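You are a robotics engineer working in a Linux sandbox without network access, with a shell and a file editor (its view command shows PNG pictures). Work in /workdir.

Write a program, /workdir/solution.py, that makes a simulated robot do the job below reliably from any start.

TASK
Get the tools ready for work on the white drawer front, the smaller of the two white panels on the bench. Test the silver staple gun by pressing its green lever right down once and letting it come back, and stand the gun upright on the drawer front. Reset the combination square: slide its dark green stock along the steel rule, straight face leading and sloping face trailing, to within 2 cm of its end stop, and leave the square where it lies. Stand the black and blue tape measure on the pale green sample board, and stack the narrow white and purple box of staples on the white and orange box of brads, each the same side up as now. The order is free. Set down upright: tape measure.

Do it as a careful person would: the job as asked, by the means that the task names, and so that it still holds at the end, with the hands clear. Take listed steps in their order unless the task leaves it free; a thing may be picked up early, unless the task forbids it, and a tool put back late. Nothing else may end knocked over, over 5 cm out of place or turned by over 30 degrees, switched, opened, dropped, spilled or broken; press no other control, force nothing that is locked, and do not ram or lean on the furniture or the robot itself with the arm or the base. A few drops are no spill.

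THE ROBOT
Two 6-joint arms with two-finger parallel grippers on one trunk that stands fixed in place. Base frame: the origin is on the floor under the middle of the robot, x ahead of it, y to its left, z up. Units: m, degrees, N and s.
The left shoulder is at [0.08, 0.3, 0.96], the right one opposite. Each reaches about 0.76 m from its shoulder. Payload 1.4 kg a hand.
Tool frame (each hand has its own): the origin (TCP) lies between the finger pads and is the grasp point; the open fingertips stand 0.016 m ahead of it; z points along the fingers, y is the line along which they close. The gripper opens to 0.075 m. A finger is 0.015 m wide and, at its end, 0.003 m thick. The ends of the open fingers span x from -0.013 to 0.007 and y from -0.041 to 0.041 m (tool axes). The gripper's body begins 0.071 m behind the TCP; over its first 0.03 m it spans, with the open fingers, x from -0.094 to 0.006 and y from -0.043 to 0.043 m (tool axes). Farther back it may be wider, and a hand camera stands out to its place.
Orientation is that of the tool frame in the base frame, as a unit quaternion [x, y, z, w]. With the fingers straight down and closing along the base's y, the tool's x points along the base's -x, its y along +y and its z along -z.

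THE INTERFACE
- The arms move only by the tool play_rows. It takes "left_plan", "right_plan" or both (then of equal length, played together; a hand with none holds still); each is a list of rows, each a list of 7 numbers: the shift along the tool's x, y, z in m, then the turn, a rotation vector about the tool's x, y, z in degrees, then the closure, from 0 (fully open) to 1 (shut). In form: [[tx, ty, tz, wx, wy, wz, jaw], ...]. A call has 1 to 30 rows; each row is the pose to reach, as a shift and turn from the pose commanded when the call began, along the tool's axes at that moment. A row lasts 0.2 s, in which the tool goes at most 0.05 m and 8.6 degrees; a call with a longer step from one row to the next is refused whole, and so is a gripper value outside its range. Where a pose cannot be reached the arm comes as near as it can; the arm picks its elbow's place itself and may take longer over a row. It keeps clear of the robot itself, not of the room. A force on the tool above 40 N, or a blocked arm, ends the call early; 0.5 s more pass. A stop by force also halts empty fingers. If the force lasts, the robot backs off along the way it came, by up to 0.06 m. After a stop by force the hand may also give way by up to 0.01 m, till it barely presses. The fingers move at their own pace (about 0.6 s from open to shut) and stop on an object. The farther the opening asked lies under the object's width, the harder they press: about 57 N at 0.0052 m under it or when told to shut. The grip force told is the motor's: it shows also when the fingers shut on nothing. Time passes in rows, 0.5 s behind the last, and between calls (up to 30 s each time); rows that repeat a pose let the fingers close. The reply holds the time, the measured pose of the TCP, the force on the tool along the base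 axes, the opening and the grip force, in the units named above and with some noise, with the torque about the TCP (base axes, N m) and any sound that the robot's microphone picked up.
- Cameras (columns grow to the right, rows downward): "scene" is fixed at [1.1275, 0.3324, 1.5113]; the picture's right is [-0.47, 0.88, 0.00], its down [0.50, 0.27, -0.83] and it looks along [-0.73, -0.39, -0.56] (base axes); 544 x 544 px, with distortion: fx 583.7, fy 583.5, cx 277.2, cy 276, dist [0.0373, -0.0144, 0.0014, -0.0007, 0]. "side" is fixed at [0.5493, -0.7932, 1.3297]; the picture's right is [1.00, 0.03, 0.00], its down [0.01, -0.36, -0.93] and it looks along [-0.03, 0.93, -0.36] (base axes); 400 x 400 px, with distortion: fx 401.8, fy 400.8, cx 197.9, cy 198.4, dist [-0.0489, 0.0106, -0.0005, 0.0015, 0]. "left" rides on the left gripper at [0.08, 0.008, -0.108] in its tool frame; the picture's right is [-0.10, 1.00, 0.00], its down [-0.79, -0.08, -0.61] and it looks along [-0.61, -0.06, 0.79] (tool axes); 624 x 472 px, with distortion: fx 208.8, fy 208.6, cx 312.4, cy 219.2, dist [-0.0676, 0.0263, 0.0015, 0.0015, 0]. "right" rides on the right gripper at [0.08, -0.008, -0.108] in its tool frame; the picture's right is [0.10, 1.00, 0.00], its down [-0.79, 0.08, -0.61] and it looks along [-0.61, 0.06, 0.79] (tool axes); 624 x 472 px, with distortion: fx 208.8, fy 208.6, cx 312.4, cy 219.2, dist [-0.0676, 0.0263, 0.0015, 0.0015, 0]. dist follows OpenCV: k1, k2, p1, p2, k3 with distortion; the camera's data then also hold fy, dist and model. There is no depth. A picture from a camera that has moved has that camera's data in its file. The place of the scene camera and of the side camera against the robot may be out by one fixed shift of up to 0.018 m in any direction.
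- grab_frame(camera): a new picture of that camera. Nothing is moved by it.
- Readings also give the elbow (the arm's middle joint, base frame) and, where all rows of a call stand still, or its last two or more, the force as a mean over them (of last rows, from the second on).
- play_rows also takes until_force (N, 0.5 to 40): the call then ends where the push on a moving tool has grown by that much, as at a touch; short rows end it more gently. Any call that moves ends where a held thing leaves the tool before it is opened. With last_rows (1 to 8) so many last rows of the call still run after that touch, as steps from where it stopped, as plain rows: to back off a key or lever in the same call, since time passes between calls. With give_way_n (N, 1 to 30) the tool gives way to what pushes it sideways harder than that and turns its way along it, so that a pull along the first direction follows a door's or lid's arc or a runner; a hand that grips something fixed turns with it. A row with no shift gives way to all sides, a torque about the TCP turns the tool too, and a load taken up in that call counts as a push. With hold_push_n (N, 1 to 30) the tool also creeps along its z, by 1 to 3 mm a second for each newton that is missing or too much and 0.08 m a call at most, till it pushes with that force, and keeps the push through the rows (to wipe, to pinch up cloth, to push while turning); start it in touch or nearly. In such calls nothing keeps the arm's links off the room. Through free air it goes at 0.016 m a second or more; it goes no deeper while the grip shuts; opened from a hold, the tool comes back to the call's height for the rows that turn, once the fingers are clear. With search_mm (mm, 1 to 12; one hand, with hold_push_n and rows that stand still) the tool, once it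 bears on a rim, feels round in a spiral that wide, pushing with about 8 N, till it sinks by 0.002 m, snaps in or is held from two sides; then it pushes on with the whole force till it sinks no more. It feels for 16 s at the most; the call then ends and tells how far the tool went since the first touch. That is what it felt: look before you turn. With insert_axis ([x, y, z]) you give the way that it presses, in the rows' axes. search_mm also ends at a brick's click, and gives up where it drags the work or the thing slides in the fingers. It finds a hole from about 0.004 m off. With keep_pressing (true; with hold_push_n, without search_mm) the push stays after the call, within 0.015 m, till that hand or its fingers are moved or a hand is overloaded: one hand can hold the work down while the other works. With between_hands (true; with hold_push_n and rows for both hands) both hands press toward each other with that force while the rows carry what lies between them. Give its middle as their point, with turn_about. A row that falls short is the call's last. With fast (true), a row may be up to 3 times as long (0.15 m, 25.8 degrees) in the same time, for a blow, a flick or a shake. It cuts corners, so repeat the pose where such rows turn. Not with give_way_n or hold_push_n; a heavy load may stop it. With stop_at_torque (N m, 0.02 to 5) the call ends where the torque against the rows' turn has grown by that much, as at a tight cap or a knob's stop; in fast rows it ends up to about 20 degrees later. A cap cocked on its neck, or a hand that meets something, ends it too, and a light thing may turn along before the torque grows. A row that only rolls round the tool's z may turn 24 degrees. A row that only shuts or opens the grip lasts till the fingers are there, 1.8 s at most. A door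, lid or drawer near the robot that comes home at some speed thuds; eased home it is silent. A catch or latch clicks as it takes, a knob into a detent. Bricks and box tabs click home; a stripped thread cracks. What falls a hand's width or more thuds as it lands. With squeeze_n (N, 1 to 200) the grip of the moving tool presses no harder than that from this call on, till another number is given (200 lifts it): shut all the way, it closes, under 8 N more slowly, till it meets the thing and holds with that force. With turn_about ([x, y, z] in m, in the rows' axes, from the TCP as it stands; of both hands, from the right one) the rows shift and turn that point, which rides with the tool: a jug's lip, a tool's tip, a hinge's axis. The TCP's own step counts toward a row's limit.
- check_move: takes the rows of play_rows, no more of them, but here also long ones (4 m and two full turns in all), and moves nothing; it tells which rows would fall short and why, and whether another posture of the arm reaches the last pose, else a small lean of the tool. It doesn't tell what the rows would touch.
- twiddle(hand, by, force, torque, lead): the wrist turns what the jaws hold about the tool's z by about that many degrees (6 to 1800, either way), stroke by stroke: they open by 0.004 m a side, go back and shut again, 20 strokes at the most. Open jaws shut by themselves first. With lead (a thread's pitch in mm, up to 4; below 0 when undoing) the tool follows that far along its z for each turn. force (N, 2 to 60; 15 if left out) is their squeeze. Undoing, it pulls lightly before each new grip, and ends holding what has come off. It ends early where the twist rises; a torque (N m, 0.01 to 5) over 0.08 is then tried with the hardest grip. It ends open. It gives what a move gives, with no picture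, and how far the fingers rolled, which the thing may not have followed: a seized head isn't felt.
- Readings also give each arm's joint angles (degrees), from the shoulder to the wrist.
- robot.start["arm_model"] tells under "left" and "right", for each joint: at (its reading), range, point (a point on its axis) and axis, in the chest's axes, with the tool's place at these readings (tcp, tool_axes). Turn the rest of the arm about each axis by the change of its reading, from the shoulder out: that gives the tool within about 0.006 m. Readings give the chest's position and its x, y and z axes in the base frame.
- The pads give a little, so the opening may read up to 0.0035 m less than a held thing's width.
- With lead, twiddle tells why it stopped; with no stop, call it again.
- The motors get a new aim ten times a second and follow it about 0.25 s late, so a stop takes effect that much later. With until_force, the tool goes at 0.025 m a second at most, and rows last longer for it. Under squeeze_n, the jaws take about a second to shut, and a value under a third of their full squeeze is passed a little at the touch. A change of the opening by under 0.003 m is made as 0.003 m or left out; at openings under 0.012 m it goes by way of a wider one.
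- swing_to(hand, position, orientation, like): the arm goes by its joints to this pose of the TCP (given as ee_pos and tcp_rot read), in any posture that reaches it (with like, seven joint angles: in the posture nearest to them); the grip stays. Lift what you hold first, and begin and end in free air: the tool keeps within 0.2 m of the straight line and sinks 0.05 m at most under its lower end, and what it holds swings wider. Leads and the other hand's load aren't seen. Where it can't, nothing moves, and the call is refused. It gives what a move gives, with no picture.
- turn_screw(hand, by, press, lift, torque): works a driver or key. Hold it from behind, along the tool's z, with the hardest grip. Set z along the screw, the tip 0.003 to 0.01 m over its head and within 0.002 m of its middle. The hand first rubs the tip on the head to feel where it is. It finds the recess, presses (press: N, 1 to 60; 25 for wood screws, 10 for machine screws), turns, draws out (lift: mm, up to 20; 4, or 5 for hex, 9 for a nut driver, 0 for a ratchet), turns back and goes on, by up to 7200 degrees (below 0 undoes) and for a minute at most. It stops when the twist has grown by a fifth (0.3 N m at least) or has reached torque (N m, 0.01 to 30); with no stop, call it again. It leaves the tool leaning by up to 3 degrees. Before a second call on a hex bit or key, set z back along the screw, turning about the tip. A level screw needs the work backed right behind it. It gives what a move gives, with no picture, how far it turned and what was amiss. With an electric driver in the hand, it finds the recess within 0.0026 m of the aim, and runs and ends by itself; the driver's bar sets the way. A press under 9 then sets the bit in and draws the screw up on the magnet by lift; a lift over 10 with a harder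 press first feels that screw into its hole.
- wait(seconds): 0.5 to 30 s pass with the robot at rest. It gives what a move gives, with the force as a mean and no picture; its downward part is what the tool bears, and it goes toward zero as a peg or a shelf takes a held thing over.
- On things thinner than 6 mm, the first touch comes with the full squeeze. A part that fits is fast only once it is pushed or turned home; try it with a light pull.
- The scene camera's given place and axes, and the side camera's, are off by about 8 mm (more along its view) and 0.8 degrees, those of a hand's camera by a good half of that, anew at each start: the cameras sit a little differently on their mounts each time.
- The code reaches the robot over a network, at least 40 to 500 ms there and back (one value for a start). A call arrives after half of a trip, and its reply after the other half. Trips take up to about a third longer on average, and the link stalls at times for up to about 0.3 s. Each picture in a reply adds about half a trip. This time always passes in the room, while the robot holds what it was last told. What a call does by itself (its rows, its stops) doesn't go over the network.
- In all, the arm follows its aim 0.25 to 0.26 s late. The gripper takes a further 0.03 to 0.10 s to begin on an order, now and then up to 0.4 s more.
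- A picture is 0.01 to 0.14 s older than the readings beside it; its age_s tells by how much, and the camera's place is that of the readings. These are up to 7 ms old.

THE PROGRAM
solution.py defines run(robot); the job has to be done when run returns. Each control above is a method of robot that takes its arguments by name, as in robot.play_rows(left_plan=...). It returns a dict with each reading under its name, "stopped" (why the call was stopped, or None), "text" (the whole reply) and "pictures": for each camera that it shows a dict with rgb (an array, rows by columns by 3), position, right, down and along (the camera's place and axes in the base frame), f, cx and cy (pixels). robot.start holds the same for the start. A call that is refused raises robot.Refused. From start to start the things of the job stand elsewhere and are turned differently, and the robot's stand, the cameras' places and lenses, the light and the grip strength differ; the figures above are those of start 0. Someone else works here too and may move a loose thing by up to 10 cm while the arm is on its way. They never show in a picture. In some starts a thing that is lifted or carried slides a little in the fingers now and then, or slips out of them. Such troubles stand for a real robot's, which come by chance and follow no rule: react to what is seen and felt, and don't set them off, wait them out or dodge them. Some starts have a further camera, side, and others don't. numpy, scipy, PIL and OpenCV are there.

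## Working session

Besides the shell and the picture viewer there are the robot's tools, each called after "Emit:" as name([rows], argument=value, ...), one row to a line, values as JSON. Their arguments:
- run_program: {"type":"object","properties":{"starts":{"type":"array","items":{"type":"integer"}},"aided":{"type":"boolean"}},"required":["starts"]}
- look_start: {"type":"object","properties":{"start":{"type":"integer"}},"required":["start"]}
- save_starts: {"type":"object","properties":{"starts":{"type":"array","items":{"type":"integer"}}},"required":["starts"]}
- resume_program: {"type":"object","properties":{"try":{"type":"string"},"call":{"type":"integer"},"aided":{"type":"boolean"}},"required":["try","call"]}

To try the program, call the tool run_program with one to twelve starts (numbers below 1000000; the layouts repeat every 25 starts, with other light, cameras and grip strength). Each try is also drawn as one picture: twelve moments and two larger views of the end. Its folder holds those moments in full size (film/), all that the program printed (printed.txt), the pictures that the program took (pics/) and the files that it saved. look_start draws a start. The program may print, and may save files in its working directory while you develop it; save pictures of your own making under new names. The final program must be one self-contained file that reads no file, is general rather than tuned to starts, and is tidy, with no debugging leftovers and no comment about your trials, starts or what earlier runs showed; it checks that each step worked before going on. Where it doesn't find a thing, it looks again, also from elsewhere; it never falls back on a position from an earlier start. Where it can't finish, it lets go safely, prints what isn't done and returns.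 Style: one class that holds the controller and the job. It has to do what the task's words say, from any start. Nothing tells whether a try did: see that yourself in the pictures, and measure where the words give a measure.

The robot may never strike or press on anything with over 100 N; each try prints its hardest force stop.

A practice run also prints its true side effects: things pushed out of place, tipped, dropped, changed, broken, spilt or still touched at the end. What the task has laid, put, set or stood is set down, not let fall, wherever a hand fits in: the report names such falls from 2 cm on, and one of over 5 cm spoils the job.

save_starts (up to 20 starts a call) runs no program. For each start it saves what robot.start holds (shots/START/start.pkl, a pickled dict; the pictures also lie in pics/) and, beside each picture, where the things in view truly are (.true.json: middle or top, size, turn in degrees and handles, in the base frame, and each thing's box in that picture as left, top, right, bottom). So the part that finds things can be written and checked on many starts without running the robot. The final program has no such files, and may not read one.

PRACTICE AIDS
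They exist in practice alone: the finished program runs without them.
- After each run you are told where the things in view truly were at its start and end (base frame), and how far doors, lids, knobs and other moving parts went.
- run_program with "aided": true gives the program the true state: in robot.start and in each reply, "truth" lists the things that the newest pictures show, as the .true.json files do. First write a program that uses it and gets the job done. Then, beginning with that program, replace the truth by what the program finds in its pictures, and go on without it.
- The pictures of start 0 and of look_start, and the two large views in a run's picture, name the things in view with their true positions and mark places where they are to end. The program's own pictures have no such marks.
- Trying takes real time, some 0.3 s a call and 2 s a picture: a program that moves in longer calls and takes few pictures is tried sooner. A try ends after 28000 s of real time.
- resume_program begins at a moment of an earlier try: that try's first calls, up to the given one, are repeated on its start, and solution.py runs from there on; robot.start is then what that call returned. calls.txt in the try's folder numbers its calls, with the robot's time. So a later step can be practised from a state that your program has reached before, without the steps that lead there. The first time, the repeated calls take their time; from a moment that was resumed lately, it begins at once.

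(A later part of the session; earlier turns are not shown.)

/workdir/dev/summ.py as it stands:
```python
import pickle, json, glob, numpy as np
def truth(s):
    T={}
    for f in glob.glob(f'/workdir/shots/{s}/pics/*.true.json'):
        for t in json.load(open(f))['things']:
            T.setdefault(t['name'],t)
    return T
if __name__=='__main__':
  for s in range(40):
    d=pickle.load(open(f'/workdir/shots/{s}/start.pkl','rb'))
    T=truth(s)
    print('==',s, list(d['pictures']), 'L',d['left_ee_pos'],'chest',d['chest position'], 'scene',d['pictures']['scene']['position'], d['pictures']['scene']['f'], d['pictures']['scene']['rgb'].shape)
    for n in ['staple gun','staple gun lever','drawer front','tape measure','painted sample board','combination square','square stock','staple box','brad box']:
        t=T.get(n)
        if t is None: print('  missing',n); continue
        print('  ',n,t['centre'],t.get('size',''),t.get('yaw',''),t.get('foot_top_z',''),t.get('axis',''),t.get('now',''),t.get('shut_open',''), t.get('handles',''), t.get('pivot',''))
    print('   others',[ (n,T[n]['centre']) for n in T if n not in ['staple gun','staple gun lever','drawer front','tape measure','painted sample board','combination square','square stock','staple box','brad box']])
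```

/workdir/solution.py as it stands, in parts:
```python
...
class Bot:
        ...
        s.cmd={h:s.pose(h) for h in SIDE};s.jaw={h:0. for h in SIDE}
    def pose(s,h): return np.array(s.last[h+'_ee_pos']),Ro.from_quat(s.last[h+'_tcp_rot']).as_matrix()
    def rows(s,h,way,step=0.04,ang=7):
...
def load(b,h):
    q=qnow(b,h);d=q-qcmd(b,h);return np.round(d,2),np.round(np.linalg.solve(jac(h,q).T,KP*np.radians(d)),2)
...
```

View /workdir/view/m.png

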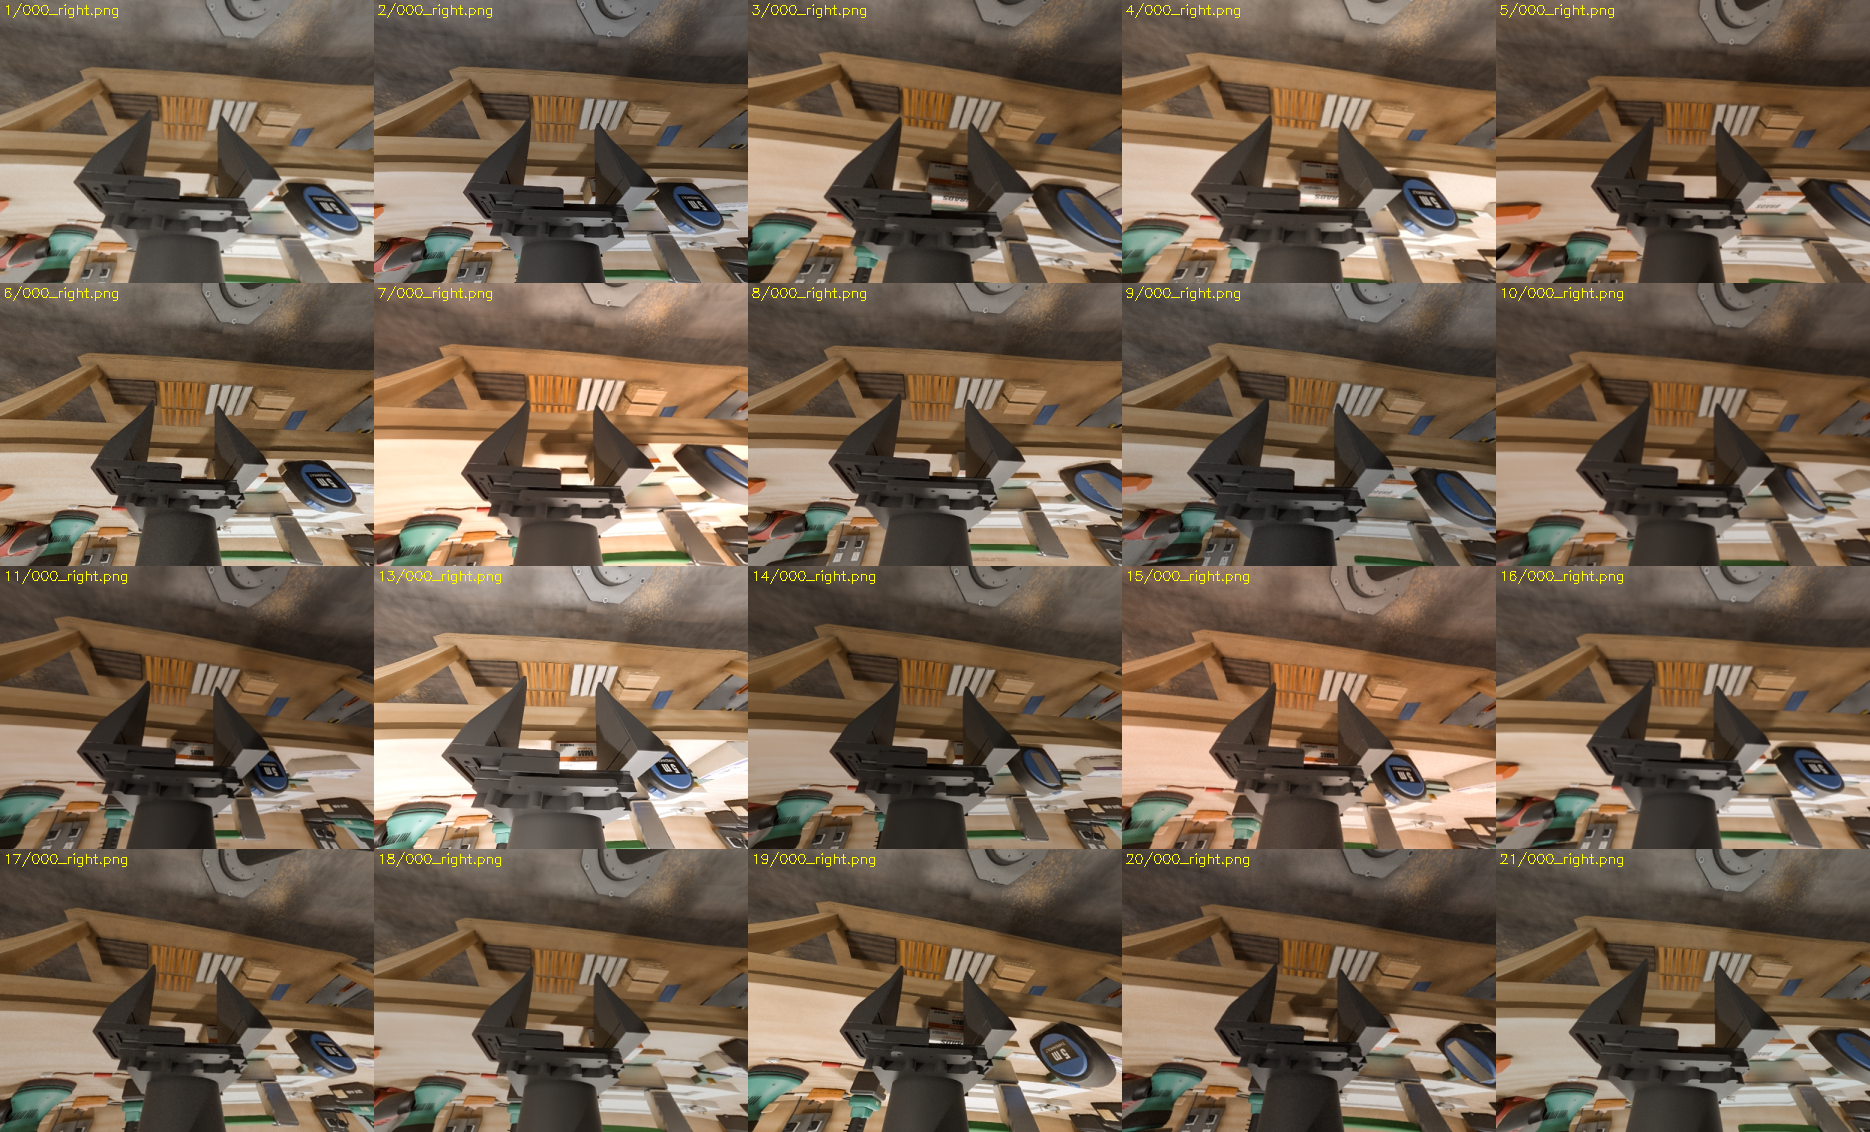

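```bash
mkdir -p /workdir/src; cd /workdir/src; cat > 0_head.py <<'E'
"""Gets the tools on the bench ready for work.

The robot tests the staple gun and stands it on the drawer front, stands the tape measure on the
sample board, stacks the staples on the brads and resets the combination square.

Poses are 4 x 4 matrices in the base frame, lengths are in metres and angles in degrees.  A thing's
own frame has its origin in the middle of its underside and its x axis along its length.
"""
import cv2
import numpy as np
from scipy.spatial.transform import Rotation

X, Y, Z = np.eye(3)

# The arms.  Joints: base, shoulder, elbow, wrist pitch, wrist yaw, roll.
SIDE = {"left": 1, "right": -1}
LOWEST = np.array([-90, -60, 29, -86.5, -85, -116])
HIGHEST = np.array([90, 116, 168, 86.5, 85, 116])
STIFFNESS = np.radians([80, 80, 80, 10, 10, 10])  # N m per degree
FRICTION = np.array([0.15, 0.65, 0.45, 0.3, 0.25, 0.2])  # dead band of each joint
DITHER = np.array([0.35, 1.1, -0.95, 0.6, 0.45, 0.45])
PARKED = np.array([0.0, -5, 80, 84, 0, 0])
WIDEST = 0.075
FINGERTIP = 0.016

# The things.
BENCH = 0.88
WEIGHT = {"gun": 8.0, "tape": 2.5, "staples": 3.0}
LEVER_HEIGHT, LEVER_PIVOT, LEVER_TRAVEL = 0.093, -0.040, 18.0
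GUN_BALANCE = -0.010
RECESS_FLOOR = 0.011
# Boxes that hold each thing, as x, y and z ranges in millimetres.
SOLIDS = {
    "gun": [(-85, 85, -14, 14, 0, 42), (-85, -43, -13, 13, 42, 100), (-43, 86, -11, 11, 88, 98)],
    "board": [(-110, 110, -65, 65, 0, 12)],
    "front": [(-225, 225, -75, 75, 0, 19)],
    "rule": [(-150, 150, -12, 12, 0, 3)],
    "stock": [(-30, 28, -12, 12, 0, 10), (-40, 20, 12, 50, 0, 22), (-40, -10, 50, 100, 0, 15)],
    "tape": [(-36, 34, -17, 17, 0, 50), (-30, 26, -16, 16, 50, 67)],
    "staples": [(-50, 50, -20, 20, 0, 25)],
    "brads": [(-42.5, 42.5, -27.5, 27.5, 0, 30)],
}


def shift(vector):
    """Pose that only moves by the vector (or poses for several vectors)."""
    vector = np.asarray(vector, float)
    pose = np.tile(np.eye(4), vector.shape[:-1] + (1, 1))
    pose[..., :3, 3] = vector
    return pose


def turn(axis, degrees=1.0):
    """Pose that only turns about the axis (or poses for several angles)."""
    vector = np.asarray(degrees, float)[..., None] * axis
    pose = np.tile(np.eye(4), vector.shape[:-1] + (1, 1))
    matrices = Rotation.from_rotvec(vector.reshape(-1, 3), degrees=True).as_matrix()
    pose[..., :3, :3] = matrices.reshape(vector.shape[:-1] + (3, 3))
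    return pose


def apply(pose, points):
    return np.asarray(points) @ np.swapaxes(pose[..., :3, :3], -1, -2) + pose[..., :3, 3][
        (..., None, slice(None)) if pose.ndim > 2 else ...]


def rotation_vector(pose):
    return Rotation.from_matrix(pose[..., :3, :3]).as_rotvec(degrees=True)


def heading(pose):
    return np.degrees(np.arctan2(pose[..., 1, 0], pose[..., 0, 0]))


def wrap(degrees, period=360):
    return (degrees + period / 2) % period - period / 2


def tool_pose(position, pointing, closing):
    """Pose of a hand from the way its fingers point and the line along which they close."""
    z = np.asarray(pointing, float) / np.linalg.norm(pointing)
    y = closing - z * (z @ closing)
    y /= np.linalg.norm(y)
    pose = shift(position)
    pose[:3, :3] = np.stack([np.cross(y, z), y, z], 1)
    return pose


def blend(start, end, parts):
    """Poses at the given parts of the straight way from one pose to another."""
    parts = np.asarray(parts, float)
    poses = start @ turn(rotation_vector(np.linalg.inv(start) @ end), parts)
    poses[..., :3, 3] = start[:3, 3] + parts[..., None] * (end[:3, 3] - start[:3, 3])
    return poses


class BenchJob:
    """The controller of the two arms, their eyes, and the job."""

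    def __init__(self, robot):
        self.robot = robot
        self.reading = robot.start
        self.aim = {hand: self.read_pose(hand) for hand in SIDE}  # what the motors were told
        self.goal = {hand: self.read_joints(hand) for hand in SIDE}  # where the joints should be
        self.slack = {hand: np.zeros(6) for hand in SIDE}
        self.sag = {hand: np.zeros(6) for hand in SIDE}
        self.push = {hand: np.zeros(6) for hand in SIDE}  # force and torque the hand exerts
        self.opening = {hand: WIDEST for hand in SIDE}
        self.misplaced = {hand: np.zeros(6) for hand in SIDE}  # true pose against the read one
        self.held = {hand: None for hand in SIDE}  # name and pose in the hand
        self.things = {}
        self.sounds = ""
E
cat > 1_move.py <<'E'

    # ---------------------------------------------------------------- kinematics

    @staticmethod
    def links(hand, joints):
        """Frames of the elbow, the wrist's pitch joint, its yaw joint and the tool."""
        q = np.moveaxis(np.asarray(joints, float), -1, 0)
        elbow = (shift([0.06, 0.3 * SIDE[hand], 0.96]) @ turn(Z, q[0]) @ shift(0.02 * X)
                 @ turn(Y, q[1]) @ shift(0.264 * Z))
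        pitch = elbow @ turn(Y, q[2] - 90) @ shift([0.245, 0, 0.06])
        yaw = pitch @ turn(Y, q[3]) @ shift(0.074 * X)
        tool = yaw @ turn(Z, q[4]) @ turn(Y, 90) @ turn(Z, q[5]) @ shift([0.044, 0, 0.1663])
        return elbow, pitch, yaw, tool

    def forward(self, hand, joints):
        return self.links(hand, joints)[-1]

    @staticmethod
    def inverse(hand, pose):
        """Joint angles for a pose of the tool; out of reach, the elbow comes out too straight."""
        x, y, z, tip = np.moveaxis(pose[..., :3, :], -1, 0)
        wrist = tip - 0.1663 * z - 0.044 * x - [0.06, 0.3 * SIDE[hand], 0.96]
        base = np.arctan2(wrist[..., 1], wrist[..., 0])
        cos, sin = np.cos(base), np.sin(base)
        pitch = np.arctan2(-z[..., 2], z[..., 0] * cos + z[..., 1] * sin)
        yaw = np.arcsin(np.clip(z[..., 1] * cos - z[..., 0] * sin, -1, 1))
        out = np.hypot(wrist[..., 0], wrist[..., 1]) - 0.02 - 0.074 * np.cos(pitch)
        up = wrist[..., 2] + 0.074 * np.sin(pitch)
        span, upper, lower = np.hypot(out, up), 0.264, np.hypot(0.245, 0.06)
        rise = np.arccos(np.clip((upper**2 + span**2 - lower**2) / (2 * upper * span), -1, 1))
        bend = np.arccos(np.clip((upper**2 + lower**2 - span**2) / (2 * upper * lower), -1, 1))
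        shoulder = np.pi / 2 - np.arctan2(up, out) - rise
        elbow = np.pi - bend + np.arctan2(0.06, 0.245)
        top = np.stack([np.sin(pitch) * cos, np.sin(pitch) * sin, np.cos(pitch)], -1)
        roll = np.arctan2((y * top).sum(-1), -(x * top).sum(-1))
        joints = [base, shoulder, elbow, pitch - shoulder - elbow + np.pi / 2, yaw, roll]
        return np.degrees(np.stack(joints, -1))

    @staticmethod
    def room(joints):
        """Degrees left to the nearest joint limit; below zero the posture can't be taken."""
        return np.minimum(joints - LOWEST, HIGHEST - joints).min(-1)

    def jacobian(self, hand, joints):
        """Shift (m) and turn (rad) of the tool for a radian of each joint, as rows."""
        here = self.forward(hand, joints)
        moved = self.forward(hand, joints + 0.01 * np.eye(6))
        return np.hstack([(moved[:, :3, 3] - here[:3, 3]) / np.radians(0.01),
                          rotation_vector(moved @ np.linalg.inv(here)) / 0.01])

    def read_pose(self, hand):
        pose = shift(self.reading[hand + "_ee_pos"])
        pose[:3, :3] = Rotation.from_quat(self.reading[hand + "_tcp_rot"]).as_matrix()
        return pose

    def read_joints(self, hand):
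        return self.inverse(hand, self.read_pose(hand))

    @staticmethod
    def displace(pose, change):
        """The pose shifted by change[:3] and turned on the spot by change[3:]."""
        moved = turn(change[3:]) @ pose
        moved[..., :3, 3] = pose[..., :3, 3] + change[:3]
        return moved

    def true_pose(self, hand):
        return self.displace(self.read_pose(hand), self.misplaced[hand])

    def joints_for(self, hand, pose):
        """Joint readings at which the hand truly is at the pose, leaning outward if it must."""
        pose = self.displace(pose, -self.misplaced[hand])
        out = pose[:3, 3] - [0.06, 0.3 * SIDE[hand], 0]
        across = np.cross(out, Z) / np.hypot(*out[:2])
        leans = np.array(sorted(np.arange(-30.0, 75), key=lambda lean: abs(lean - 0.1)))
        poses = turn(across, leans) @ pose
        poses[:, :3, 3] = pose[:3, 3]
        joints = self.inverse(hand, poses)
        joints[:, 5] = joints[:, 5].clip(LOWEST[5] + 1, HIGHEST[5] - 1)
        possible = np.flatnonzero(self.room(joints) > 0.5)
        if not len(possible):
            raise RuntimeError(f"the {hand} hand can't reach {pose[:3, 3].round(2)}")
        return joints[possible[0]]

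    # ---------------------------------------------------------------- keeping clear

    def arm_balls(self, hand, joints, opening):
        """Balls that fill the hand and the forearm: their centres and their radii."""
        half = opening / 2
        balls = []
        for z, back, thick in ((13, 0, 4), (2, -8, 8), (-10, -16, 12), (-25, -29, 17),
                               (-42, -46, 23), (-60, -80, 28)):
            radius = min(thick / 2, 6)
            for x in np.linspace(min(back + radius, 6 - radius), 6 - radius, 2 - back // 25):
                for y in {radius, thick - radius}:
                    balls += [(x, side * (y + 1000 * half), z, radius) for side in (-1, 1)]
        wide = max(43, 1000 * half + 28) - 10
        balls += [(x, y, z, 10) for x in (-84, -58, -30, -4) for z in (-80, -94)
                  for y in np.linspace(-wide, wide, 4)]
        balls += [(-44, 0, z, 34) for z in (-125, -150, -180)]
        balls += [(x, 0, -122, 12) for x in (0, 22, 44, 66)] + [(88, 8 * SIDE[hand], -118, 19)]
        balls = np.array(balls) / 1000
        elbow, pitch, _, tool = self.links(hand, joints)
        parts = np.linspace(0, 1, 6)[:, None]
        forearm = pitch[..., None, :3, 3] * (1 - parts) + elbow[..., None, :3, 3] * parts
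        centres = apply(self.displace(tool, self.misplaced[hand]), balls[:, :3])
        return np.concatenate([centres, forearm], -2), np.r_[balls[:, 3], [0.042] * len(parts)]

    def gap_to_things(self, centres, radii, ignore=()):
        """Least distance of a set of balls (or of each of several sets) from the things."""
        gap = centres[..., 2] - BENCH if "bench" not in ignore else np.ones(centres.shape[:-1])
        for name, pose in self.things.items():
            if name in ignore:
                continue
            local = (centres - pose[:3, 3]) @ pose[:3, :3]
            for solid in np.array(SOLIDS[name]) / 1000:
                outside = np.maximum(solid[::2] - local, local - solid[1::2]).clip(0)
                gap = np.minimum(gap, np.sqrt((outside**2).sum(-1)))
        return (gap - radii).min(-1)

    def clearance(self, hand, joints, opening, ignore=(), other=None):
        """Least distance of the arm from the things and from the other arm, for each posture."""
        centres, radii = self.arm_balls(hand, joints, opening)
        partner = "left" if hand == "right" else "right"
        others, sizes = self.arm_balls(partner, self.goal[partner] if other is None else other,
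                                       self.opening[partner])
        apart = np.linalg.norm(centres[..., ::3, None, :] - others[::3], axis=-1)
        apart = (apart - radii[::3, None] - sizes[::3]).min((-1, -2))
        return np.minimum(self.gap_to_things(centres, radii, ignore), apart - 0.02)

    # ---------------------------------------------------------------- moving

    def send(self, hand, aims, **options):
        """Plays joint aims as rows; raises where the arm was stopped."""
        aims = self.forward(hand, np.clip(aims, LOWEST - [0, 0, 6, 0.7, 0, 0], HIGHEST + 0.7))
        poses, last = [], self.aim[hand]
        for aim in aims:
            step = np.linalg.inv(last) @ aim
            parts = int(max(np.linalg.norm(step[:3, 3]) / 0.048,
                            np.linalg.norm(rotation_vector(step)) / 8.3)) + 1
            poses.extend(blend(last, aim, np.arange(1, parts + 1) / parts))
            last = aim
        jaw = float(np.clip(1 - self.opening[hand] / WIDEST, 0, 1))
        self.sounds = ""
        while poses:
            steps = np.linalg.inv(self.aim[hand]) @ np.array(poses[:30])
            turns = rotation_vector(steps)
            too_far = np.flatnonzero(np.linalg.norm(turns, axis=1) > 160)
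            count = too_far[0] if len(too_far) else len(steps)
            rows = np.c_[steps[:, :3, 3], turns, np.full(len(steps), jaw)][:count]
            self.reading = self.robot.play_rows(**{hand + "_plan": rows.tolist()}, **options)
            self.aim[hand], poses = poses[count - 1], poses[count:]
            self.sounds += " ".join(line for line in self.reading["text"].splitlines()
                                    if line.startswith("heard"))
            if self.reading["stopped"]:
                self.goal[hand] = self.read_joints(hand)
                self.aim[hand] = self.read_pose(hand)
                raise RuntimeError(self.reading["stopped"])

    def give(self, hand, joints, push):
        """How far the soft joints give way when the hand exerts a force and torque."""
        return self.jacobian(hand, joints) @ push / STIFFNESS if np.any(push) else np.zeros(6)

    def drive(self, hand, path, speed=0.15, push=None, **options):
        """Takes the joints smoothly through a path, making up for their friction and their give.

        The force and torque that the hand exerts change evenly to `push` on the way.
        """
        path = np.vstack([self.goal[hand], path])
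        poses = self.forward(hand, path)
        steps = np.linalg.inv(poses[:-1]) @ poses[1:]
        lengths = np.maximum(np.linalg.norm(steps[:, :3, 3], axis=1),
                             0.005 * np.abs(np.diff(path, axis=0)).max(1))
        way = np.r_[0, np.cumsum(lengths + 1e-9)]
        start = self.push[hand]
        push = start if push is None else np.asarray(push, float)
        count = int(max(way[-1] / (0.2 * speed), np.linalg.norm(push[:3] - start[:3]) / 2)) + 2
        aims = []
        for time in np.arange(1, count + 1) / count:
            part = time - 0.09 * np.sin(2 * np.pi * time)
            joints = np.array([np.interp(part * way[-1], way, column) for column in path.T])
            self.slack[hand] = np.clip(self.slack[hand] + 3 * (joints - self.goal[hand]),
                                       -FRICTION, FRICTION)
            self.goal[hand] = joints
            aims.append(joints + self.slack[hand] + self.sag[hand]
                        + self.give(hand, joints, start + part * (push - start)))
        self.push[hand] = push
        self.send(hand, aims + aims[-1:], **options)

    def glide(self, hand, poses, speed=0.06, **options):
        """Takes the tool along straight lines through true poses."""
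        last = self.displace(self.forward(hand, self.goal[hand]), self.misplaced[hand])
        path = []
        for pose in np.reshape(poses, (-1, 4, 4)):
            path += [self.joints_for(hand, part) for part in blend(last, pose, np.arange(1, 7) / 6)]
            last = pose
        self.drive(hand, path, speed, **options)

    def settle(self, hand, within=0.002):
        """Shakes the joints out of their dead band until the tool rests where it should."""
        goal = self.goal[hand]
        wanted = self.forward(hand, goal)[:3, 3]
        for attempt in range(3):
            if np.linalg.norm(self.read_pose(hand)[:3, 3] - wanted) < within:
                return
            if attempt:
                self.sag[hand] = np.clip(self.sag[hand] + goal - self.read_joints(hand), -2, 2)
            middle = goal + self.sag[hand] + self.give(hand, goal, self.push[hand])
            self.slack[hand] = np.zeros(6)
            swings = np.repeat([1, -0.85, 0.7, -0.55, 0.4, -0.2, 0], 2)[:-1]
            self.send(hand, middle + swings[:, None] * DITHER)

    def grip(self, hand, opening):
        """Opens or shuts the fingers on the spot and returns how far apart they come to rest."""
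        self.opening[hand] = opening
        self.send(hand, [self.inverse(hand, self.aim[hand])] * 4)
        return self.reading[hand + "_width"]

    def travel(self, hand, joints):
        """Takes an empty hand to a posture by the shortest way that keeps clear of everything."""
        def above(posture, back, up):
            pose = self.displace(self.forward(hand, posture), self.misplaced[hand])
            return self.joints_for(hand, shift(up * Z) @ pose @ shift(-back * Z))

        def detours(posture):
            found = [[]]
            for back, up in ((0, 0.04), (0.04, 0.02), (0, 0.09), (0.05, 0.09), (0, 0.15)):
                try:
                    found.append([above(posture, back, up)])
                except RuntimeError:
                    pass
            return found

        start = self.goal[hand]
        opening = max(self.opening[hand], self.reading[hand + "_width"])
        ends = self.clearance(hand, np.array([start, joints]), opening)
        folded = np.r_[(start[0] + joints[0]) / 2, -10, 85, 60, 0, (start[5] + joints[5]) / 2]
        routes = [np.array([start] + first + middle + last + [joints]) for first in detours(start)
                  for last in detours(joints) for middle in ([], [folded])]
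        routes.sort(key=lambda route: np.abs(np.diff(route, axis=0)).max(1).sum())
        best, least = None, -1.0
        for route in routes:
            path = np.vstack([np.linspace(a, b, int(np.abs(b - a).max() / 3) + 2)
                              for a, b in zip(route, route[1:])])
            tips = self.forward(hand, path)[:, :3, 3]
            wanted = np.minimum(0.03, np.minimum(
                *(end + 0.25 * np.linalg.norm(tips - tip, axis=1) - 0.002
                  for end, tip in zip(ends, tips[[0, -1]]))))
            spare = (self.clearance(hand, path, opening) - wanted).min()
            if spare > least:
                best, least = path, spare
            if spare > 0:
                break
        if least < -0.015:
            raise RuntimeError(f"the {hand} hand finds no free way")
        self.drive(hand, best, 0.14)
E
cat > 3_job.py <<'E'

    # ---------------------------------------------------------------- taking and setting down

    def bearing(self, hand):
        """Force and torque with which the hand carries what it holds."""
        name, in_hand = self.held[hand]
        tool = self.true_pose(hand)
        middle = apply(tool @ in_hand, [GUN_BALANCE if name == "gun" else 0, 0, 0.03])
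        force = WEIGHT[name] * Z
        return np.r_[force, np.cross(middle - tool[:3, 3], force)]

    def approach(self, hand, name, grasp, opening, distances):
        """Brings the open fingers to a grasp, given in the thing's frame, looking on the way."""
        planned = self.things[name]
        self.opening[hand] = opening
        for index, distance in enumerate(distances):
            pose = self.things[name] @ grasp @ shift(-distance * Z)
            if index:
                self.glide(hand, pose)
            else:
                self.travel(hand, self.joints_for(hand, pose))
            self.inspect(hand, name)
        self.glide(hand, self.things[name] @ grasp, 0.04)
        self.settle(hand)
        self.inspect(hand, name)

    def take(self, hand, name, thickness):
        width = self.grip(hand, 0)
        if abs(width - thickness) > 0.007:
            raise RuntimeError(f"the fingers didn't close on the {name}")
        self.held[hand] = name, np.linalg.inv(self.true_pose(hand)) @ self.things.pop(name)

    def carry(self, hand, poses, speed=0.06, **options):
        """Takes the held thing through poses of its own."""
        self.glide(hand, np.array(poses) @ np.linalg.inv(self.held[hand][1]), speed, **options)

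    def set_down(self, hand, place, opening, back):
        name, in_hand = self.held[hand]
        self.carry(hand, [shift(0.004 * Z) @ place], 0.03)
        self.note("low", hand, name)
        self.carry(hand, [shift(-0.002 * Z) @ place], 0.02, push=np.zeros(6))
        self.note("down", hand, name)
        self.things[name], self.held[hand] = place, None
        self.grip(hand, opening)
        self.glide(hand, place @ np.linalg.inv(in_hand) @ shift(-back * Z), 0.05)
        self.note("left", hand, name)
        self.inspect(hand, name)

    def plan_transfer(self, name, places, height, opening, depth, lift):
        """Best hand, grasp across the thing's width, and place among those given with a cost."""
        start = self.things[name]
        poses, costs = np.array([pose for pose, _ in places]), np.array([c for _, c in places])
        options = []
        for hand in SIDE:
            for side in (1, -1):
                for tilt in np.arange(-60, 61, 7.5):
                    pointing = apply(turn(Y, tilt), -Z)
                    grasp = tool_pose(height * Z - depth * pointing, pointing, side * Y)
                    grasp = grasp @ shift(0.002 * X)
                    pick = self.inverse(hand, shift([[0, 0, 0], [0, 0, lift]]) @ start @ grasp)
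                    if self.room(pick).min() < 1:
                        continue
                    ends = self.inverse(hand, shift([[[0, 0, 0]], [[0, 0, 0.015]]]) @ poses @ grasp)
                    room = np.minimum(self.room(ends).min(0), self.room(pick).min())
                    cost = (costs + abs(tilt) / 45 + np.abs(wrap(heading(poses) - heading(start))) / 120
                            + np.maximum(10 - room, 0) / 5 + np.abs(ends[0, :, 4]) / 90
                            + np.abs(ends[0, :, 5] - pick[0, 5]) / 240)
                    options += [(cost[i], hand, grasp, poses[i]) for i in np.flatnonzero(room > 1)]
        options.sort(key=lambda option: option[0])
        best = None
        for cost, hand, grasp, place in options[:150]:
            if best and cost > best[0]:
                break
            way = self.inverse(hand, shift(lift * Z) @ blend(
                start, shift((start[2, 3] - place[2, 3]) * Z) @ place, np.linspace(0, 1, 12)) @ grasp)
            if np.abs(np.diff(way, axis=0)).max() > 40 or self.room(way).min() < -6:
                continue
            ends = self.inverse(hand, np.array([start, place]) @ grasp)
            gap = self.clearance(hand, np.vstack([ends, way]), opening,
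                                 (name, "bench", "board", "brads", "rule")).min()
            low = self.clearance(hand, ends, opening, (name,)).min()
            cost += max(0.02 - gap, 0) / 0.005 + max(0.003 - low, 0) / 0.001
            if gap > 0.002 and (not best or cost < best[0]):
                best = cost, hand, grasp, place
        return best

    def transfer(self, name, support, places, height, depth, thickness, opening, lift):
        plan = self.plan_transfer(name, places, height, opening, depth, lift)
        if not plan:
            raise RuntimeError(f"there is no way to move the {name}")
        cost, hand, grasp, place = plan
        print(name, hand, round(cost, 2), "tilt", np.degrees(np.arcsin(grasp[0, 2])).round(),
              "turn", wrap(heading(place) - heading(self.things[name])).round())
        self.approach(hand, name, grasp, opening, (0.065, 0.035) if name == "tape" else (0.06, 0.03))
        start = self.things[name]
        self.take(hand, name, thickness)
        self.note("taken", hand, name)
        self.carry(hand, [shift(0.002 * Z) @ start], push=self.bearing(hand))
        self.carry(hand, [shift(lift * Z) @ start], 0.05)
        self.note("lifted", hand, name)
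        self.inspect(hand, name)
        self.carry(hand, [shift((start[2, 3] + lift - place[2, 3]) * Z) @ place], 0.08)
        self.settle(hand)
        self.note("over", hand, name)
        self.inspect(hand, support)
        self.set_down(hand, place, opening, 0.06)
        self.travel(hand, PARKED)

    # ---------------------------------------------------------------- the job

    def test_gun(self):
        """Pinches the end of the lever, so the gun can't tip, and presses until it fires."""
        hand, reach = "right", 0.120
        gun = self.things["gun"]
        end = np.array([LEVER_PIVOT + reach, 0, LEVER_HEIGHT])
        for lean in range(0, 40):
            pointing = apply(turn(X, lean), -Z)
            grasp = tool_pose(end - 0.009 * pointing / -pointing[2], pointing, Y)
            if self.room(self.inverse(hand, shift(0.006 * Z) @ gun @ grasp)) > 1:
                break
        self.approach(hand, "gun", grasp, 0.06, (0.05, 0.02))
        width = self.grip(hand, 0)
        self.note("pinch %d" % lean, hand, "gun")
        if abs(width - 0.0225) > 0.005:
            raise RuntimeError("the fingers didn't close on the lever")
        gun, start = self.things["gun"], self.true_pose(hand)
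        self.goal[hand] = self.read_joints(hand)
        axis, forward = gun[:3, 1], -gun[:3, 0]

        def pressed(drop):
            angle = min(drop / 0.052, 1) * LEVER_TRAVEL
            inward = reach * (1 - np.cos(np.radians(angle)))
            return self.displace(start, np.r_[inward * forward - drop * Z, 1.1 * angle * axis])

        last = 4
        for force in (8, 12, 16, 19, 21, 22.5, 24, 25.5, 27, 28.5, 30):
            drop = max(start[2, 3] - self.true_pose(hand)[2, 3], 0) + 0.002 * (force - last)
            last = force
            push = np.r_[force * (0.3 * min(drop / 0.052, 1) * forward - Z),
                         0.45 * min(force / 12, 1) * axis]
            self.glide(hand, pressed(drop), 0.04, push=push)
            if "thud" in self.sounds or force > 24:
                self.note("press %.1f" % force, hand, "gun")
            if "thud" in self.sounds:
                break
        self.glide(hand, [pressed(drop / 2), start], 0.04, push=np.zeros(6))
        self.grip(hand, 0.06)
        self.glide(hand, start @ shift(-0.04 * Z))
        self.note("tested", hand, "gun")
        self.inspect(hand, "gun")

    def stand_gun(self):
        """Takes the gun by its lever with a level hand and stands it in the drawer front's panel."""
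        hand, opening = "right", 0.036
        gun, front = self.things["gun"], self.things["front"]
        options = []
        for slant in range(0, 36, 5):
            pointing = apply(turn(Z, slant), Y)
            grasp = tool_pose([GUN_BALANCE - 0.005, 0, LEVER_HEIGHT] + 0.018 * pointing, pointing, Z)
            way = self.inverse(hand, gun @ grasp @ shift(-np.linspace(0, 0.06, 4)[:, None] * Z))
            gap = self.clearance(hand, way, opening, ("gun",)).min()
            options.append((max(0.015 - gap, 0) * 1000 + abs(slant - 12) / 5, gap, slant, grasp, self.room(way).min()))
        _, gap, slant, grasp, room = min(options, key=lambda option: option[0])
        print("gun slant", slant, round(gap, 3), round(room))
        if front[1, 0] > 0:
            front = front @ turn(Z, 180)
        place = front @ shift([0.06, -0.004, RECESS_FLOOR])
        self.approach(hand, "gun", grasp, opening, (0.06,))
        start = self.things["gun"]
        self.take(hand, "gun", 0.010)
        self.note("taken", hand, "gun")
        self.carry(hand, [shift(0.002 * Z) @ start], push=self.bearing(hand))
        self.note("borne", hand, "gun")
        self.carry(hand, [shift(0.022 * Z) @ start], 0.04)
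        self.note("lifted", hand, "gun")
        self.settle(hand)
        self.note("lifted", hand, "gun")
        self.inspect(hand, "gun")
        self.carry(hand, [shift(0.023 * Z) @ place], 0.06)
        self.note("over", hand, "gun")
        self.inspect(hand, "front")
        self.set_down(hand, place, opening, 0.06)
        self.travel(hand, PARKED)

    def stand_tape(self):
        board = self.things["board"]
        places = [(board @ shift([x, y, 0.012]) @ turn(Z, angle), np.hypot(x, 2 * y) * 10)
                  for x in (-0.04, 0, 0.04) for y in (-0.015, 0, 0.015) for angle in range(0, 360, 15)]
        self.transfer("tape", "board", places, 0.036, 0.0, 0.033, 0.07, 0.027)

    def stack_boxes(self):
        brads = self.things["brads"]
        places = [(brads @ shift(0.030 * Z) @ turn(Z, angle), abs(wrap(angle, 180)) / 45)
                  for angle in range(0, 360, 15)]
        self.transfer("staples", "brads", places, 0.005, FINGERTIP, 0.04, 0.07, 0.045)

    def reset_square(self):
        """Pins the rule with the right hand and draws the stock along with a finger of the left."""
        rule, stock = self.things["rule"], self.things["stock"]
        tip = shift([-0.003, 0, -FINGERTIP])
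        spot = apply(rule, [0.125, 0, 0.003])
        out = (spot - [0.06, -0.3, 0]) * [1, 1, 0]
        out /= np.linalg.norm(out)
        for lean in range(10, 60):
            pin = tool_pose(spot, np.tan(np.radians(lean)) * out - Z, np.cross(Z, out)) @ tip
            if self.room(self.inverse("right", shift(0.02 * Z) @ pin)) > 5:
                break
        self.opening["right"] = 0
        self.travel("right", self.joints_for("right", shift(0.04 * Z) @ pin))
        self.inspect("right", "rule")
        self.glide("right", shift(0.008 * Z) @ pin)
        self.settle("right")
        self.inspect("right", "rule")
        for lean2 in range(10, 60):
            hook = stock @ turn(Y, 10) @ tool_pose([0, 0, 0], np.tan(np.radians(lean2)) * Y - Z, -X)
            hook[:3, 3] = apply(stock, [0.040, 0, 0.003])
            hook = hook @ shift([-0.003, WIDEST / 2, -FINGERTIP])
            if self.room(self.inverse("left", shift(0.02 * Z) @ hook)) > 5:
                break
        print("square", lean, lean2, self.clearance("left", self.inverse("left", hook), WIDEST, ("rule", "stock", "bench")))
        self.opening["left"] = WIDEST
        self.travel("left", self.joints_for("left", shift(0.04 * Z) @ hook))
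        self.inspect("left", "stock")
        self.glide("right", pin, push=np.r_[-8 * Z, 0, 0, 0])
        self.note("pinned", "right", "rule")
        self.glide("left", shift(0.008 * Z) @ hook)
        self.settle("left")
        self.inspect("left", "stock")
        self.glide("left", hook, push=np.r_[-1.5 * Z, 0, 0, 0])
        self.note("hooked", "left", "stock")
        for way in (0.02, 0.04, 0.06, 0.08, 0.10):
            self.glide("left", shift(-way * rule[:3, 0]) @ hook, 0.04)
            self.note("slid", "left", "stock")
        self.inspect("left", "stock")
        self.glide("left", shift(-0.085 * rule[:3, 0]) @ hook, push=np.zeros(6))
        self.glide("left", shift(0.04 * Z - 0.08 * rule[:3, 0]) @ hook)
        self.glide("right", pin, push=np.zeros(6))
        self.glide("right", shift(0.04 * Z) @ pin)
        self.note("done", "right", "rule")
        for hand in SIDE:
            self.inspect(hand, "stock")
        for hand in SIDE:
            self.travel(hand, PARKED)
E
cat > aided.py <<'E'


import pickle, traceback
np.set_printoptions(precision=4, suppress=True, linewidth=200)
NAMES = {"staple gun": "gun", "painted sample board": "board", "drawer front": "front", "combination square": "rule",
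         "tape measure": "tape", "staple box": "staples", "brad box": "brads"}
class Aided(BenchJob):
    log = []
    T = {}
    def absorb(self, truth):
        for t in truth or []:
            self.T[t["name"]] = t
        held = [h[0] for h in self.held.values() if h]
        for k, n in NAMES.items():
            if k in self.T and n not in held:
                t = self.T[k]
                self.things[n] = shift([*t["centre"][:2], t["foot_top_z"][0]]) @ turn(Z, t["yaw"])
        if "square stock" in self.T and "rule" in self.things:
            self.things["stock"] = self.things["rule"] @ shift((self.T["square stock"]["now"] - 0.08) * X)
    def snap(self, cam, tag):
        r = self.robot.grab_frame(camera=cam)
        self.absorb(r.get("truth"))
        self.log.append(dict(tag=tag, cam=cam, pic=r["pictures"][cam], truth=dict(self.T), held=dict(self.held),
                             read={k: v for k, v in self.reading.items() if k not in ("pictures", "truth", "arm_model")}))
    def inspect(self, hand, name):
        self.snap(hand, self.stage + ":" + name)
    def note(self, what, hand, name):
        self.absorb(self.reading.get("truth"))
        key = {v: k for k, v in NAMES.items()}.get(name, "square stock")
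        t = self.T[key]
        q = self.read_joints(hand); d = q - self.inverse(hand, self.aim[hand])
        e = (self.read_pose(hand)[:3, 3] - self.forward(hand, self.goal[hand])[:3, 3]) * 1000
        extra = self.T["staple gun lever"]["now"] if name == "gun" else self.T["combination square"]["centre"] if name == "stock" else ""
        print(f"  {what:10s} err {e.round(1)} dq {(q - self.goal[hand]).round(1)} defl {d.round(1)} Fz {self.reading[hand + '_wrist_force'][2]} w {self.reading[hand + '_width']} {t['centre']} {t.get('yaw', t.get('now'))} {t.get('tilt', '')} {extra} {self.sounds}")
    def run(self):
        self.absorb(self.robot.start["truth"])
        for hand in SIDE:
            self.glide(hand, shift([-0.02, 0, 0.12]) @ self.read_pose(hand), 0.15)
            self.drive(hand, PARKED)
        for hand in SIDE:
            for k, q in enumerate(([22, 25, 54, 84, 0, 0], [15, 8, 58, 84, 0, 0], [30, 30, 38, 84, 0, 0])):
                self.drive(hand, np.array(q) * [-SIDE[hand], 1, 1, 1, 1, 1]); self.snap(hand, f"survey{k}")
            self.drive(hand, PARKED)
        self.snap("scene", "scene")
        for step in STEPS:
            self.stage = step
            try:
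                getattr(self, step)()
            except RuntimeError as e:
                print("FAILED", step, e); break
        self.snap("scene", "end")
        for l in self.log: l["pic"] = dict(l["pic"], rgb=cv2.imencode(".png", l["pic"]["rgb"])[1])
        pickle.dump(self.log, open("log.pkl", "wb"))
STEPS = ["test_gun", "stand_gun", "stand_tape", "stack_boxes", "reset_square"]
def run(robot):
    Aided(robot).run()
E
cat > ../dev/fake.py <<'E'
"""kinematic stand-in robot for dry runs"""
import sys,pickle,importlib.util,numpy as np,time
sys.path.insert(0,'/workdir/dev')
from summ import truth
from scipy.spatial.transform import Rotation as Ro
sp=importlib.util.spec_from_file_location('sol','/workdir/solution.py');S=importlib.util.module_from_spec(sp);sp.loader.exec_module(S)
class Fake:
    class Refused(Exception):pass
    def __init__(s,n):
        s.start=pickle.load(open(f'/workdir/shots/{n}/start.pkl','rb'));s.start['truth']=list(truth(n).values());s.s=dict(s.start);s.rows=0
    def play_rows(s,**k):
        for h in('left','right'):
            if h+'_plan' in k:
                r=k[h+'_plan'][-1];R=Ro.from_quat(s.s[h+'_tcp_rot']);s.rows+=len(k[h+'_plan'])
                s.s[h+'_ee_pos']=list(s.s[h+'_ee_pos']+R.apply(r[:3]));s.s[h+'_tcp_rot']=(R*Ro.from_rotvec(r[3:6],degrees=True)).as_quat()
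                s.s[h+'_width']=0.075*(1-r[6]) if r[6]<1 else s.w
        s.s.update(stopped=None,text='heard: thud',truth=None);return dict(s.s)
    def grab_frame(s,camera): return dict(pictures=s.start['pictures'])
if __name__=='__main__':
  S.Aided.note=lambda *a:None;S.Aided.settle=lambda *a:None;S.pickle=type('P',(),{'dump':lambda *a:None});S.open=lambda *a:None
  for n in map(int,sys.argv[1:]):
    f=Fake(n);S.Aided.log=[];S.Aided.T={}
    class A(S.Aided):
        def absorb(s,t):
            if t:S.Aided.absorb(s,t)
        def grip(s,h,o):
            f.w={'test_gun':.022,'stand_gun':.01,'stand_tape':.033,'stack_boxes':.04}[s.stage];return S.Aided.grip(s,h,o)
    t=time.time();print('== start',n);A(f).run();print('rows',f.rows,'cpu',round(time.time()-t,1))
E
cd /workdir; cat src/0_head.py src/1_move.py src/3_job.py src/aided.py > solution.py; python dev/fake.py 0 1 3 5 12 19 2>&1 | tail -60
```

```text
== start 0
gun slant 30 0.014 12
tape right 0.88 tilt -22.0 turn -15.0
staples right 1.61 tilt -30.0 turn 8.0
square 25 17 -0.023038586608645734
rows 661 cpu 2.4
== start 1
gun slant 30 0.014 12
tape right 0.85 tilt -22.0 turn -15.0
staples right 2.17 tilt -15.0 turn -19.0
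square 20 23 -0.0227602225145439
rows 652 cpu 2.5
== start 3
gun slant 20 0.016 15
tape right 1.18 tilt 30.0 turn -17.0
staples right 2.45 tilt 22.0 turn 76.0
square 24 39 -0.023560771064338445
rows 685 cpu 1.5
== start 5
gun slant 15 0.011 11
tape right 0.84 tilt 22.0 turn -7.0
staples left 3.35 tilt -38.0 turn -67.0
square 25 17 -0.023038586608645734
rows 655 cpu 1.5
== start 12
gun slant 30 0.014 12
tape right 0.88 tilt -22.0 turn -15.0
staples right 2.95 tilt -38.0 turn 21.0
square 25 17 -0.023038586608645734
rows 658 cpu 1.9
== start 19
gun slant 10 0.015 13
tape right 0.73 tilt 22.0 turn 9.0
staples right 4.17 tilt 38.0 turn -4.0
square 24 39 -0.023560771064338445
rows 649 cpu 1.4
```

```bash
cd /workdir; python - <<'E'
s=open('src/3_job.py').read()
s=s.replace("""        spot = apply(rule, [0.125, 0, 0.003])
        out = (spot - [0.06, -0.3, 0]) * [1, 1, 0]
        out /= np.linalg.norm(out)
        for lean in range(10, 60):
            pin = tool_pose(spot, np.tan(np.radians(lean)) * out - Z, np.cross(Z, out)) @ tip
""","""        for lean in range(10, 60):
            pin = rule @ tool_pose([0.13, 0, 0.003], [-0.45, np.tan(np.radians(lean)), -1], -X) @ tip
""")
open('src/3_job.py','w').write(s)
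E
cat src/0_head.py src/1_move.py src/3_job.py src/aided.py > solution.py; python dev/fake.py 0 3 11 2>&1 | grep -v "^[gt]"
```

```text
== start 0
staples right 1.61 tilt -30.0 turn 8.0
square 13 17 0.022187590569521905
rows 661 cpu 2.1
== start 3
staples right 2.45 tilt 22.0 turn 76.0
square 18 39 0.019572705396364836
rows 686 cpu 1.3
== start 11
staples right 2.55 tilt 15.0 turn -23.0
square 10 30 0.02094228865839497
rows 658 cpu 1.9
```

Emit:
run_program(starts=[0], aided=true)

```text
start 0: the program ran to its end; ended at 113 s after 59 calls; force stops 0; side effects: stapler lever is still touched; picture: runs/013_start0/film.png
truly, at the start (base frame, m): staple gun lever middle [0.53, -0.125, 0.985], turned to -0.0 degrees (shut 0.0, open 18.0); staple gun middle [0.53, -0.1, 0.942], turned -90.0 degrees; drawer front middle [0.719, 0.062, 0.889], turned -86.0 degrees; tape measure middle [0.43, -0.04, 0.913], turned -90.0 degrees; painted sample board middle [0.53, -0.135, 0.886], turned -90.0 degrees; square stock middle [0.559, 0.141, 0.888], slid to 0.08 (shut 0.0, open 0.18); staple box middle [0.458, 0.066, 0.892], turned -98.0 degrees; brad box middle [0.43, -0.16, 0.895], turned -90.0 degrees; combination square middle [0.52, 0.13, 0.881], turned -90.0 degrees; lamp lead connector middle [0.675, -0.295, 0.884], turned -90.0 degrees; lamp lead middle [0.68, -0.355, 0.883]; cross-head screwdriver middle [0.52, -0.695, 0.895], turned -90.0 degrees; lamp lead middle [0.68, -0.505, 0.883]
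truly, at the end (base frame, m): staple gun lever middle [0.722, -0.025, 0.984], turned to -0.0 degrees (shut 0.0, open 18.0); staple gun middle [0.72, 0.0, 0.941], turned -87.0 degrees; drawer front middle [0.719, 0.062, 0.889], turned -86.0 degrees; tape measure middle [0.43, -0.04, 0.913], turned -90.0 degrees; painted sample board middle [0.53, -0.134, 0.886], turned -90.0 degrees; square stock middle [0.559, 0.141, 0.888], slid to 0.08 (shut 0.0, open 0.18); staple box middle [0.458, 0.066, 0.892], turned -98.0 degrees; brad box middle [0.43, -0.16, 0.895], turned -90.0 degrees; third hinge screw middle [0.885, -0.037, 0.914], slid to 0.0 (shut 0.0, open 0.012); fourth hinge screw middle [0.885, -0.083, 0.902], slid to 0.012 (shut 0.0, open 0.012); combination square middle [0.52, 0.13, 0.881], turned -90.0 degrees; impact driver battery left release key middle [0.802, -0.287, 0.906], turned to -0.0 degrees (shut 0.0, open 8.0); lamp lead connector middle [0.675, -0.295, 0.884], turned -90.0 degrees; cabinet door middle [1.015, 0.14, 0.897], turned -90.0 degrees; impact driver middle [0.771, -0.332, 1.023], turned 10.0 degrees; impact driver trigger middle [0.809, -0.325, 1.04], slid to -0.0 (shut 0.0, open 0.008)
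truly, parts that move: staple gun lever turns from 0 (shut) to 18 (open) degrees: -0 at the start, -0 to 17.7 on the way, -0 at the end; square stock slides from 0 (shut) to 180 (open) mm: 80 at the start, 80 to 80 on the way, 80 at the end; impact driver direction switch turns from -24 (shut) to 24 (open) degrees: -24 at the start, -24 to -24 on the way, -24 at the end; impact driver trigger slides from 0 (shut) to 8 (open) mm: -0 at the start, -0 to -0 on the way, -0 at the end; impact driver battery left release key turns from 0 (shut) to 8 (open) degrees: -0 at the start, -0 to -0 on the way, -0 at the end; third hinge screw slides from 0 (shut) to 12 (open) mm: 0 at the start, 0 to 0 on the way, 0 at the end; fourth hinge screw slides from 0 (shut) to 12 (open) mm: 12 at the start, 12 to 12 on the way, 12 at the end; second hinge screw slides from 0 (shut) to 12 (open) mm: 0 at the start, 0 to 0 on the way, 0 at the end
  pinch 10   err [-2.8 -0.2 -0.5] dq [ 0.  -0.2  0.4  0.3 -0.  -0.5] defl [ 0.  -0.2  0.4  0.3 -0.  -0.5] Fz 0.9 w 0.0223 [0.529, -0.1, 0.942] -91.0 1 -0.0 
  press 25.5 err [-5.9  2.8 -0.6] dq [ 0.  -0.3  0.9  0.4  1.2 -0.2] defl [-1.9 -8.  -4.9 -5.5  5.3  0.7] Fz 23.8 w 0.0223 [0.528, -0.098, 0.942] -91.0 1 16.7 
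  press 27.0 err [-5.8  3.4 -2.5] dq [ 0.2 -0.1  0.7  0.6  0.8  0.1] defl [-2.1 -8.1 -5.4 -5.8  5.6  1. ] Fz 25.9 w 0.0223 [0.528, -0.098, 0.942] -91.0 1 17.7 heard: thud
  tested     err [-0.2  0.8 -2. ] dq [ 0.1  0.1  0.3 -0.1 -0.1  0. ] defl [ 0.   0.7 -0.2  0.2 -0.3 -0.2] Fz 4.4 w 0.0601 [0.529, -0.097, 0.942] -91.0 0 -0.0 
gun slant 30 0.014 12
  taken      err [-0.  -0.  -2.3] dq [-0.   0.1 -0.   0.3  0.1 -0.6] defl [ 0.   0.1  0.2  0.4  0.  -0.6] Fz 0.0 w 0.0093 [0.536, -0.096, 0.942] -86.0 0 -0.0 
  borne      err [ 0.5 -0.6  1.9] dq [-0.1  0.1 -0.1 -0.6  0.2 -0.2] defl [ 0.   3.6  2.4  9.  -0.1 -1.8] Fz -9.9 w 0.0093 [0.536, -0.096, 0.942] -86.0 0 -0.0 
  lifted     err [ 0.6 -0.3  4.8] dq [-0.1  0.2 -0.2 -1.4  0.3 -0.2] defl [-0.   3.7  2.7  8.2 -0.  -1.8] Fz -10.9 w 0.0096 [0.537, -0.096, 0.965] -86.0 1 -0.0 
  lifted     err [ 1.   0.5 -0.2] dq [ 0.1  0.  -0.3  0.4 -0.2 -0.2] defl [ 0.1  2.6  2.2  9.5 -0.2 -1.9] Fz -7.7 w 0.0096 [0.536, -0.097, 0.961] -87.0 0 -0.0 
  over       err [-0.9 -1.1  7.7] dq [-0.1 -0.8  0.4 -0.1  0.2  0.1] defl [-0.2  2.3  3.8  8.9  0.4 -1.6] Fz -5.9 w 0.0093 [0.72, -0.001, 0.965] -86.0 0 -0.0 
FAILED stand_gun stopped in row 6 (right hand): the arm was blocked; the commanded pose is now the measured one
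```

```bash
cd /workdir; tail -8 runs/013_start0/calls.txt; cat > solution.py <<'E'
import numpy as np
def run(robot):
    def mv(tag,d,n=1,rot=0):
        r=robot.play_rows(right_plan=[[0,d*(k+1)/n,0.26*d*(k+1)/n,rot*(k+1)/n,0,0,1] for k in range(n)]+[[0,d,.26*d,rot,0,0,1]])
        print(tag,r['right_ee_pos'],r['right_joint angles'],r['right_wrist_force'],r['clock'],r['stopped']);return r
    mv('hold',0)
    for k in range(3): mv('up',0.002)
    for k in range(18):
        r=mv('down',-0.002)
        if r['stopped']:print(r['text'][-700:]);break
E
```

```text
52 97.8 s play_rows
53 101.2 s play_rows
54 101.4 s grab_frame
55 108.3 s play_rows
56 109.8 s play_rows
57 110.0 s grab_frame
58 112.5 s play_rows
59 112.7 s grab_frame
```

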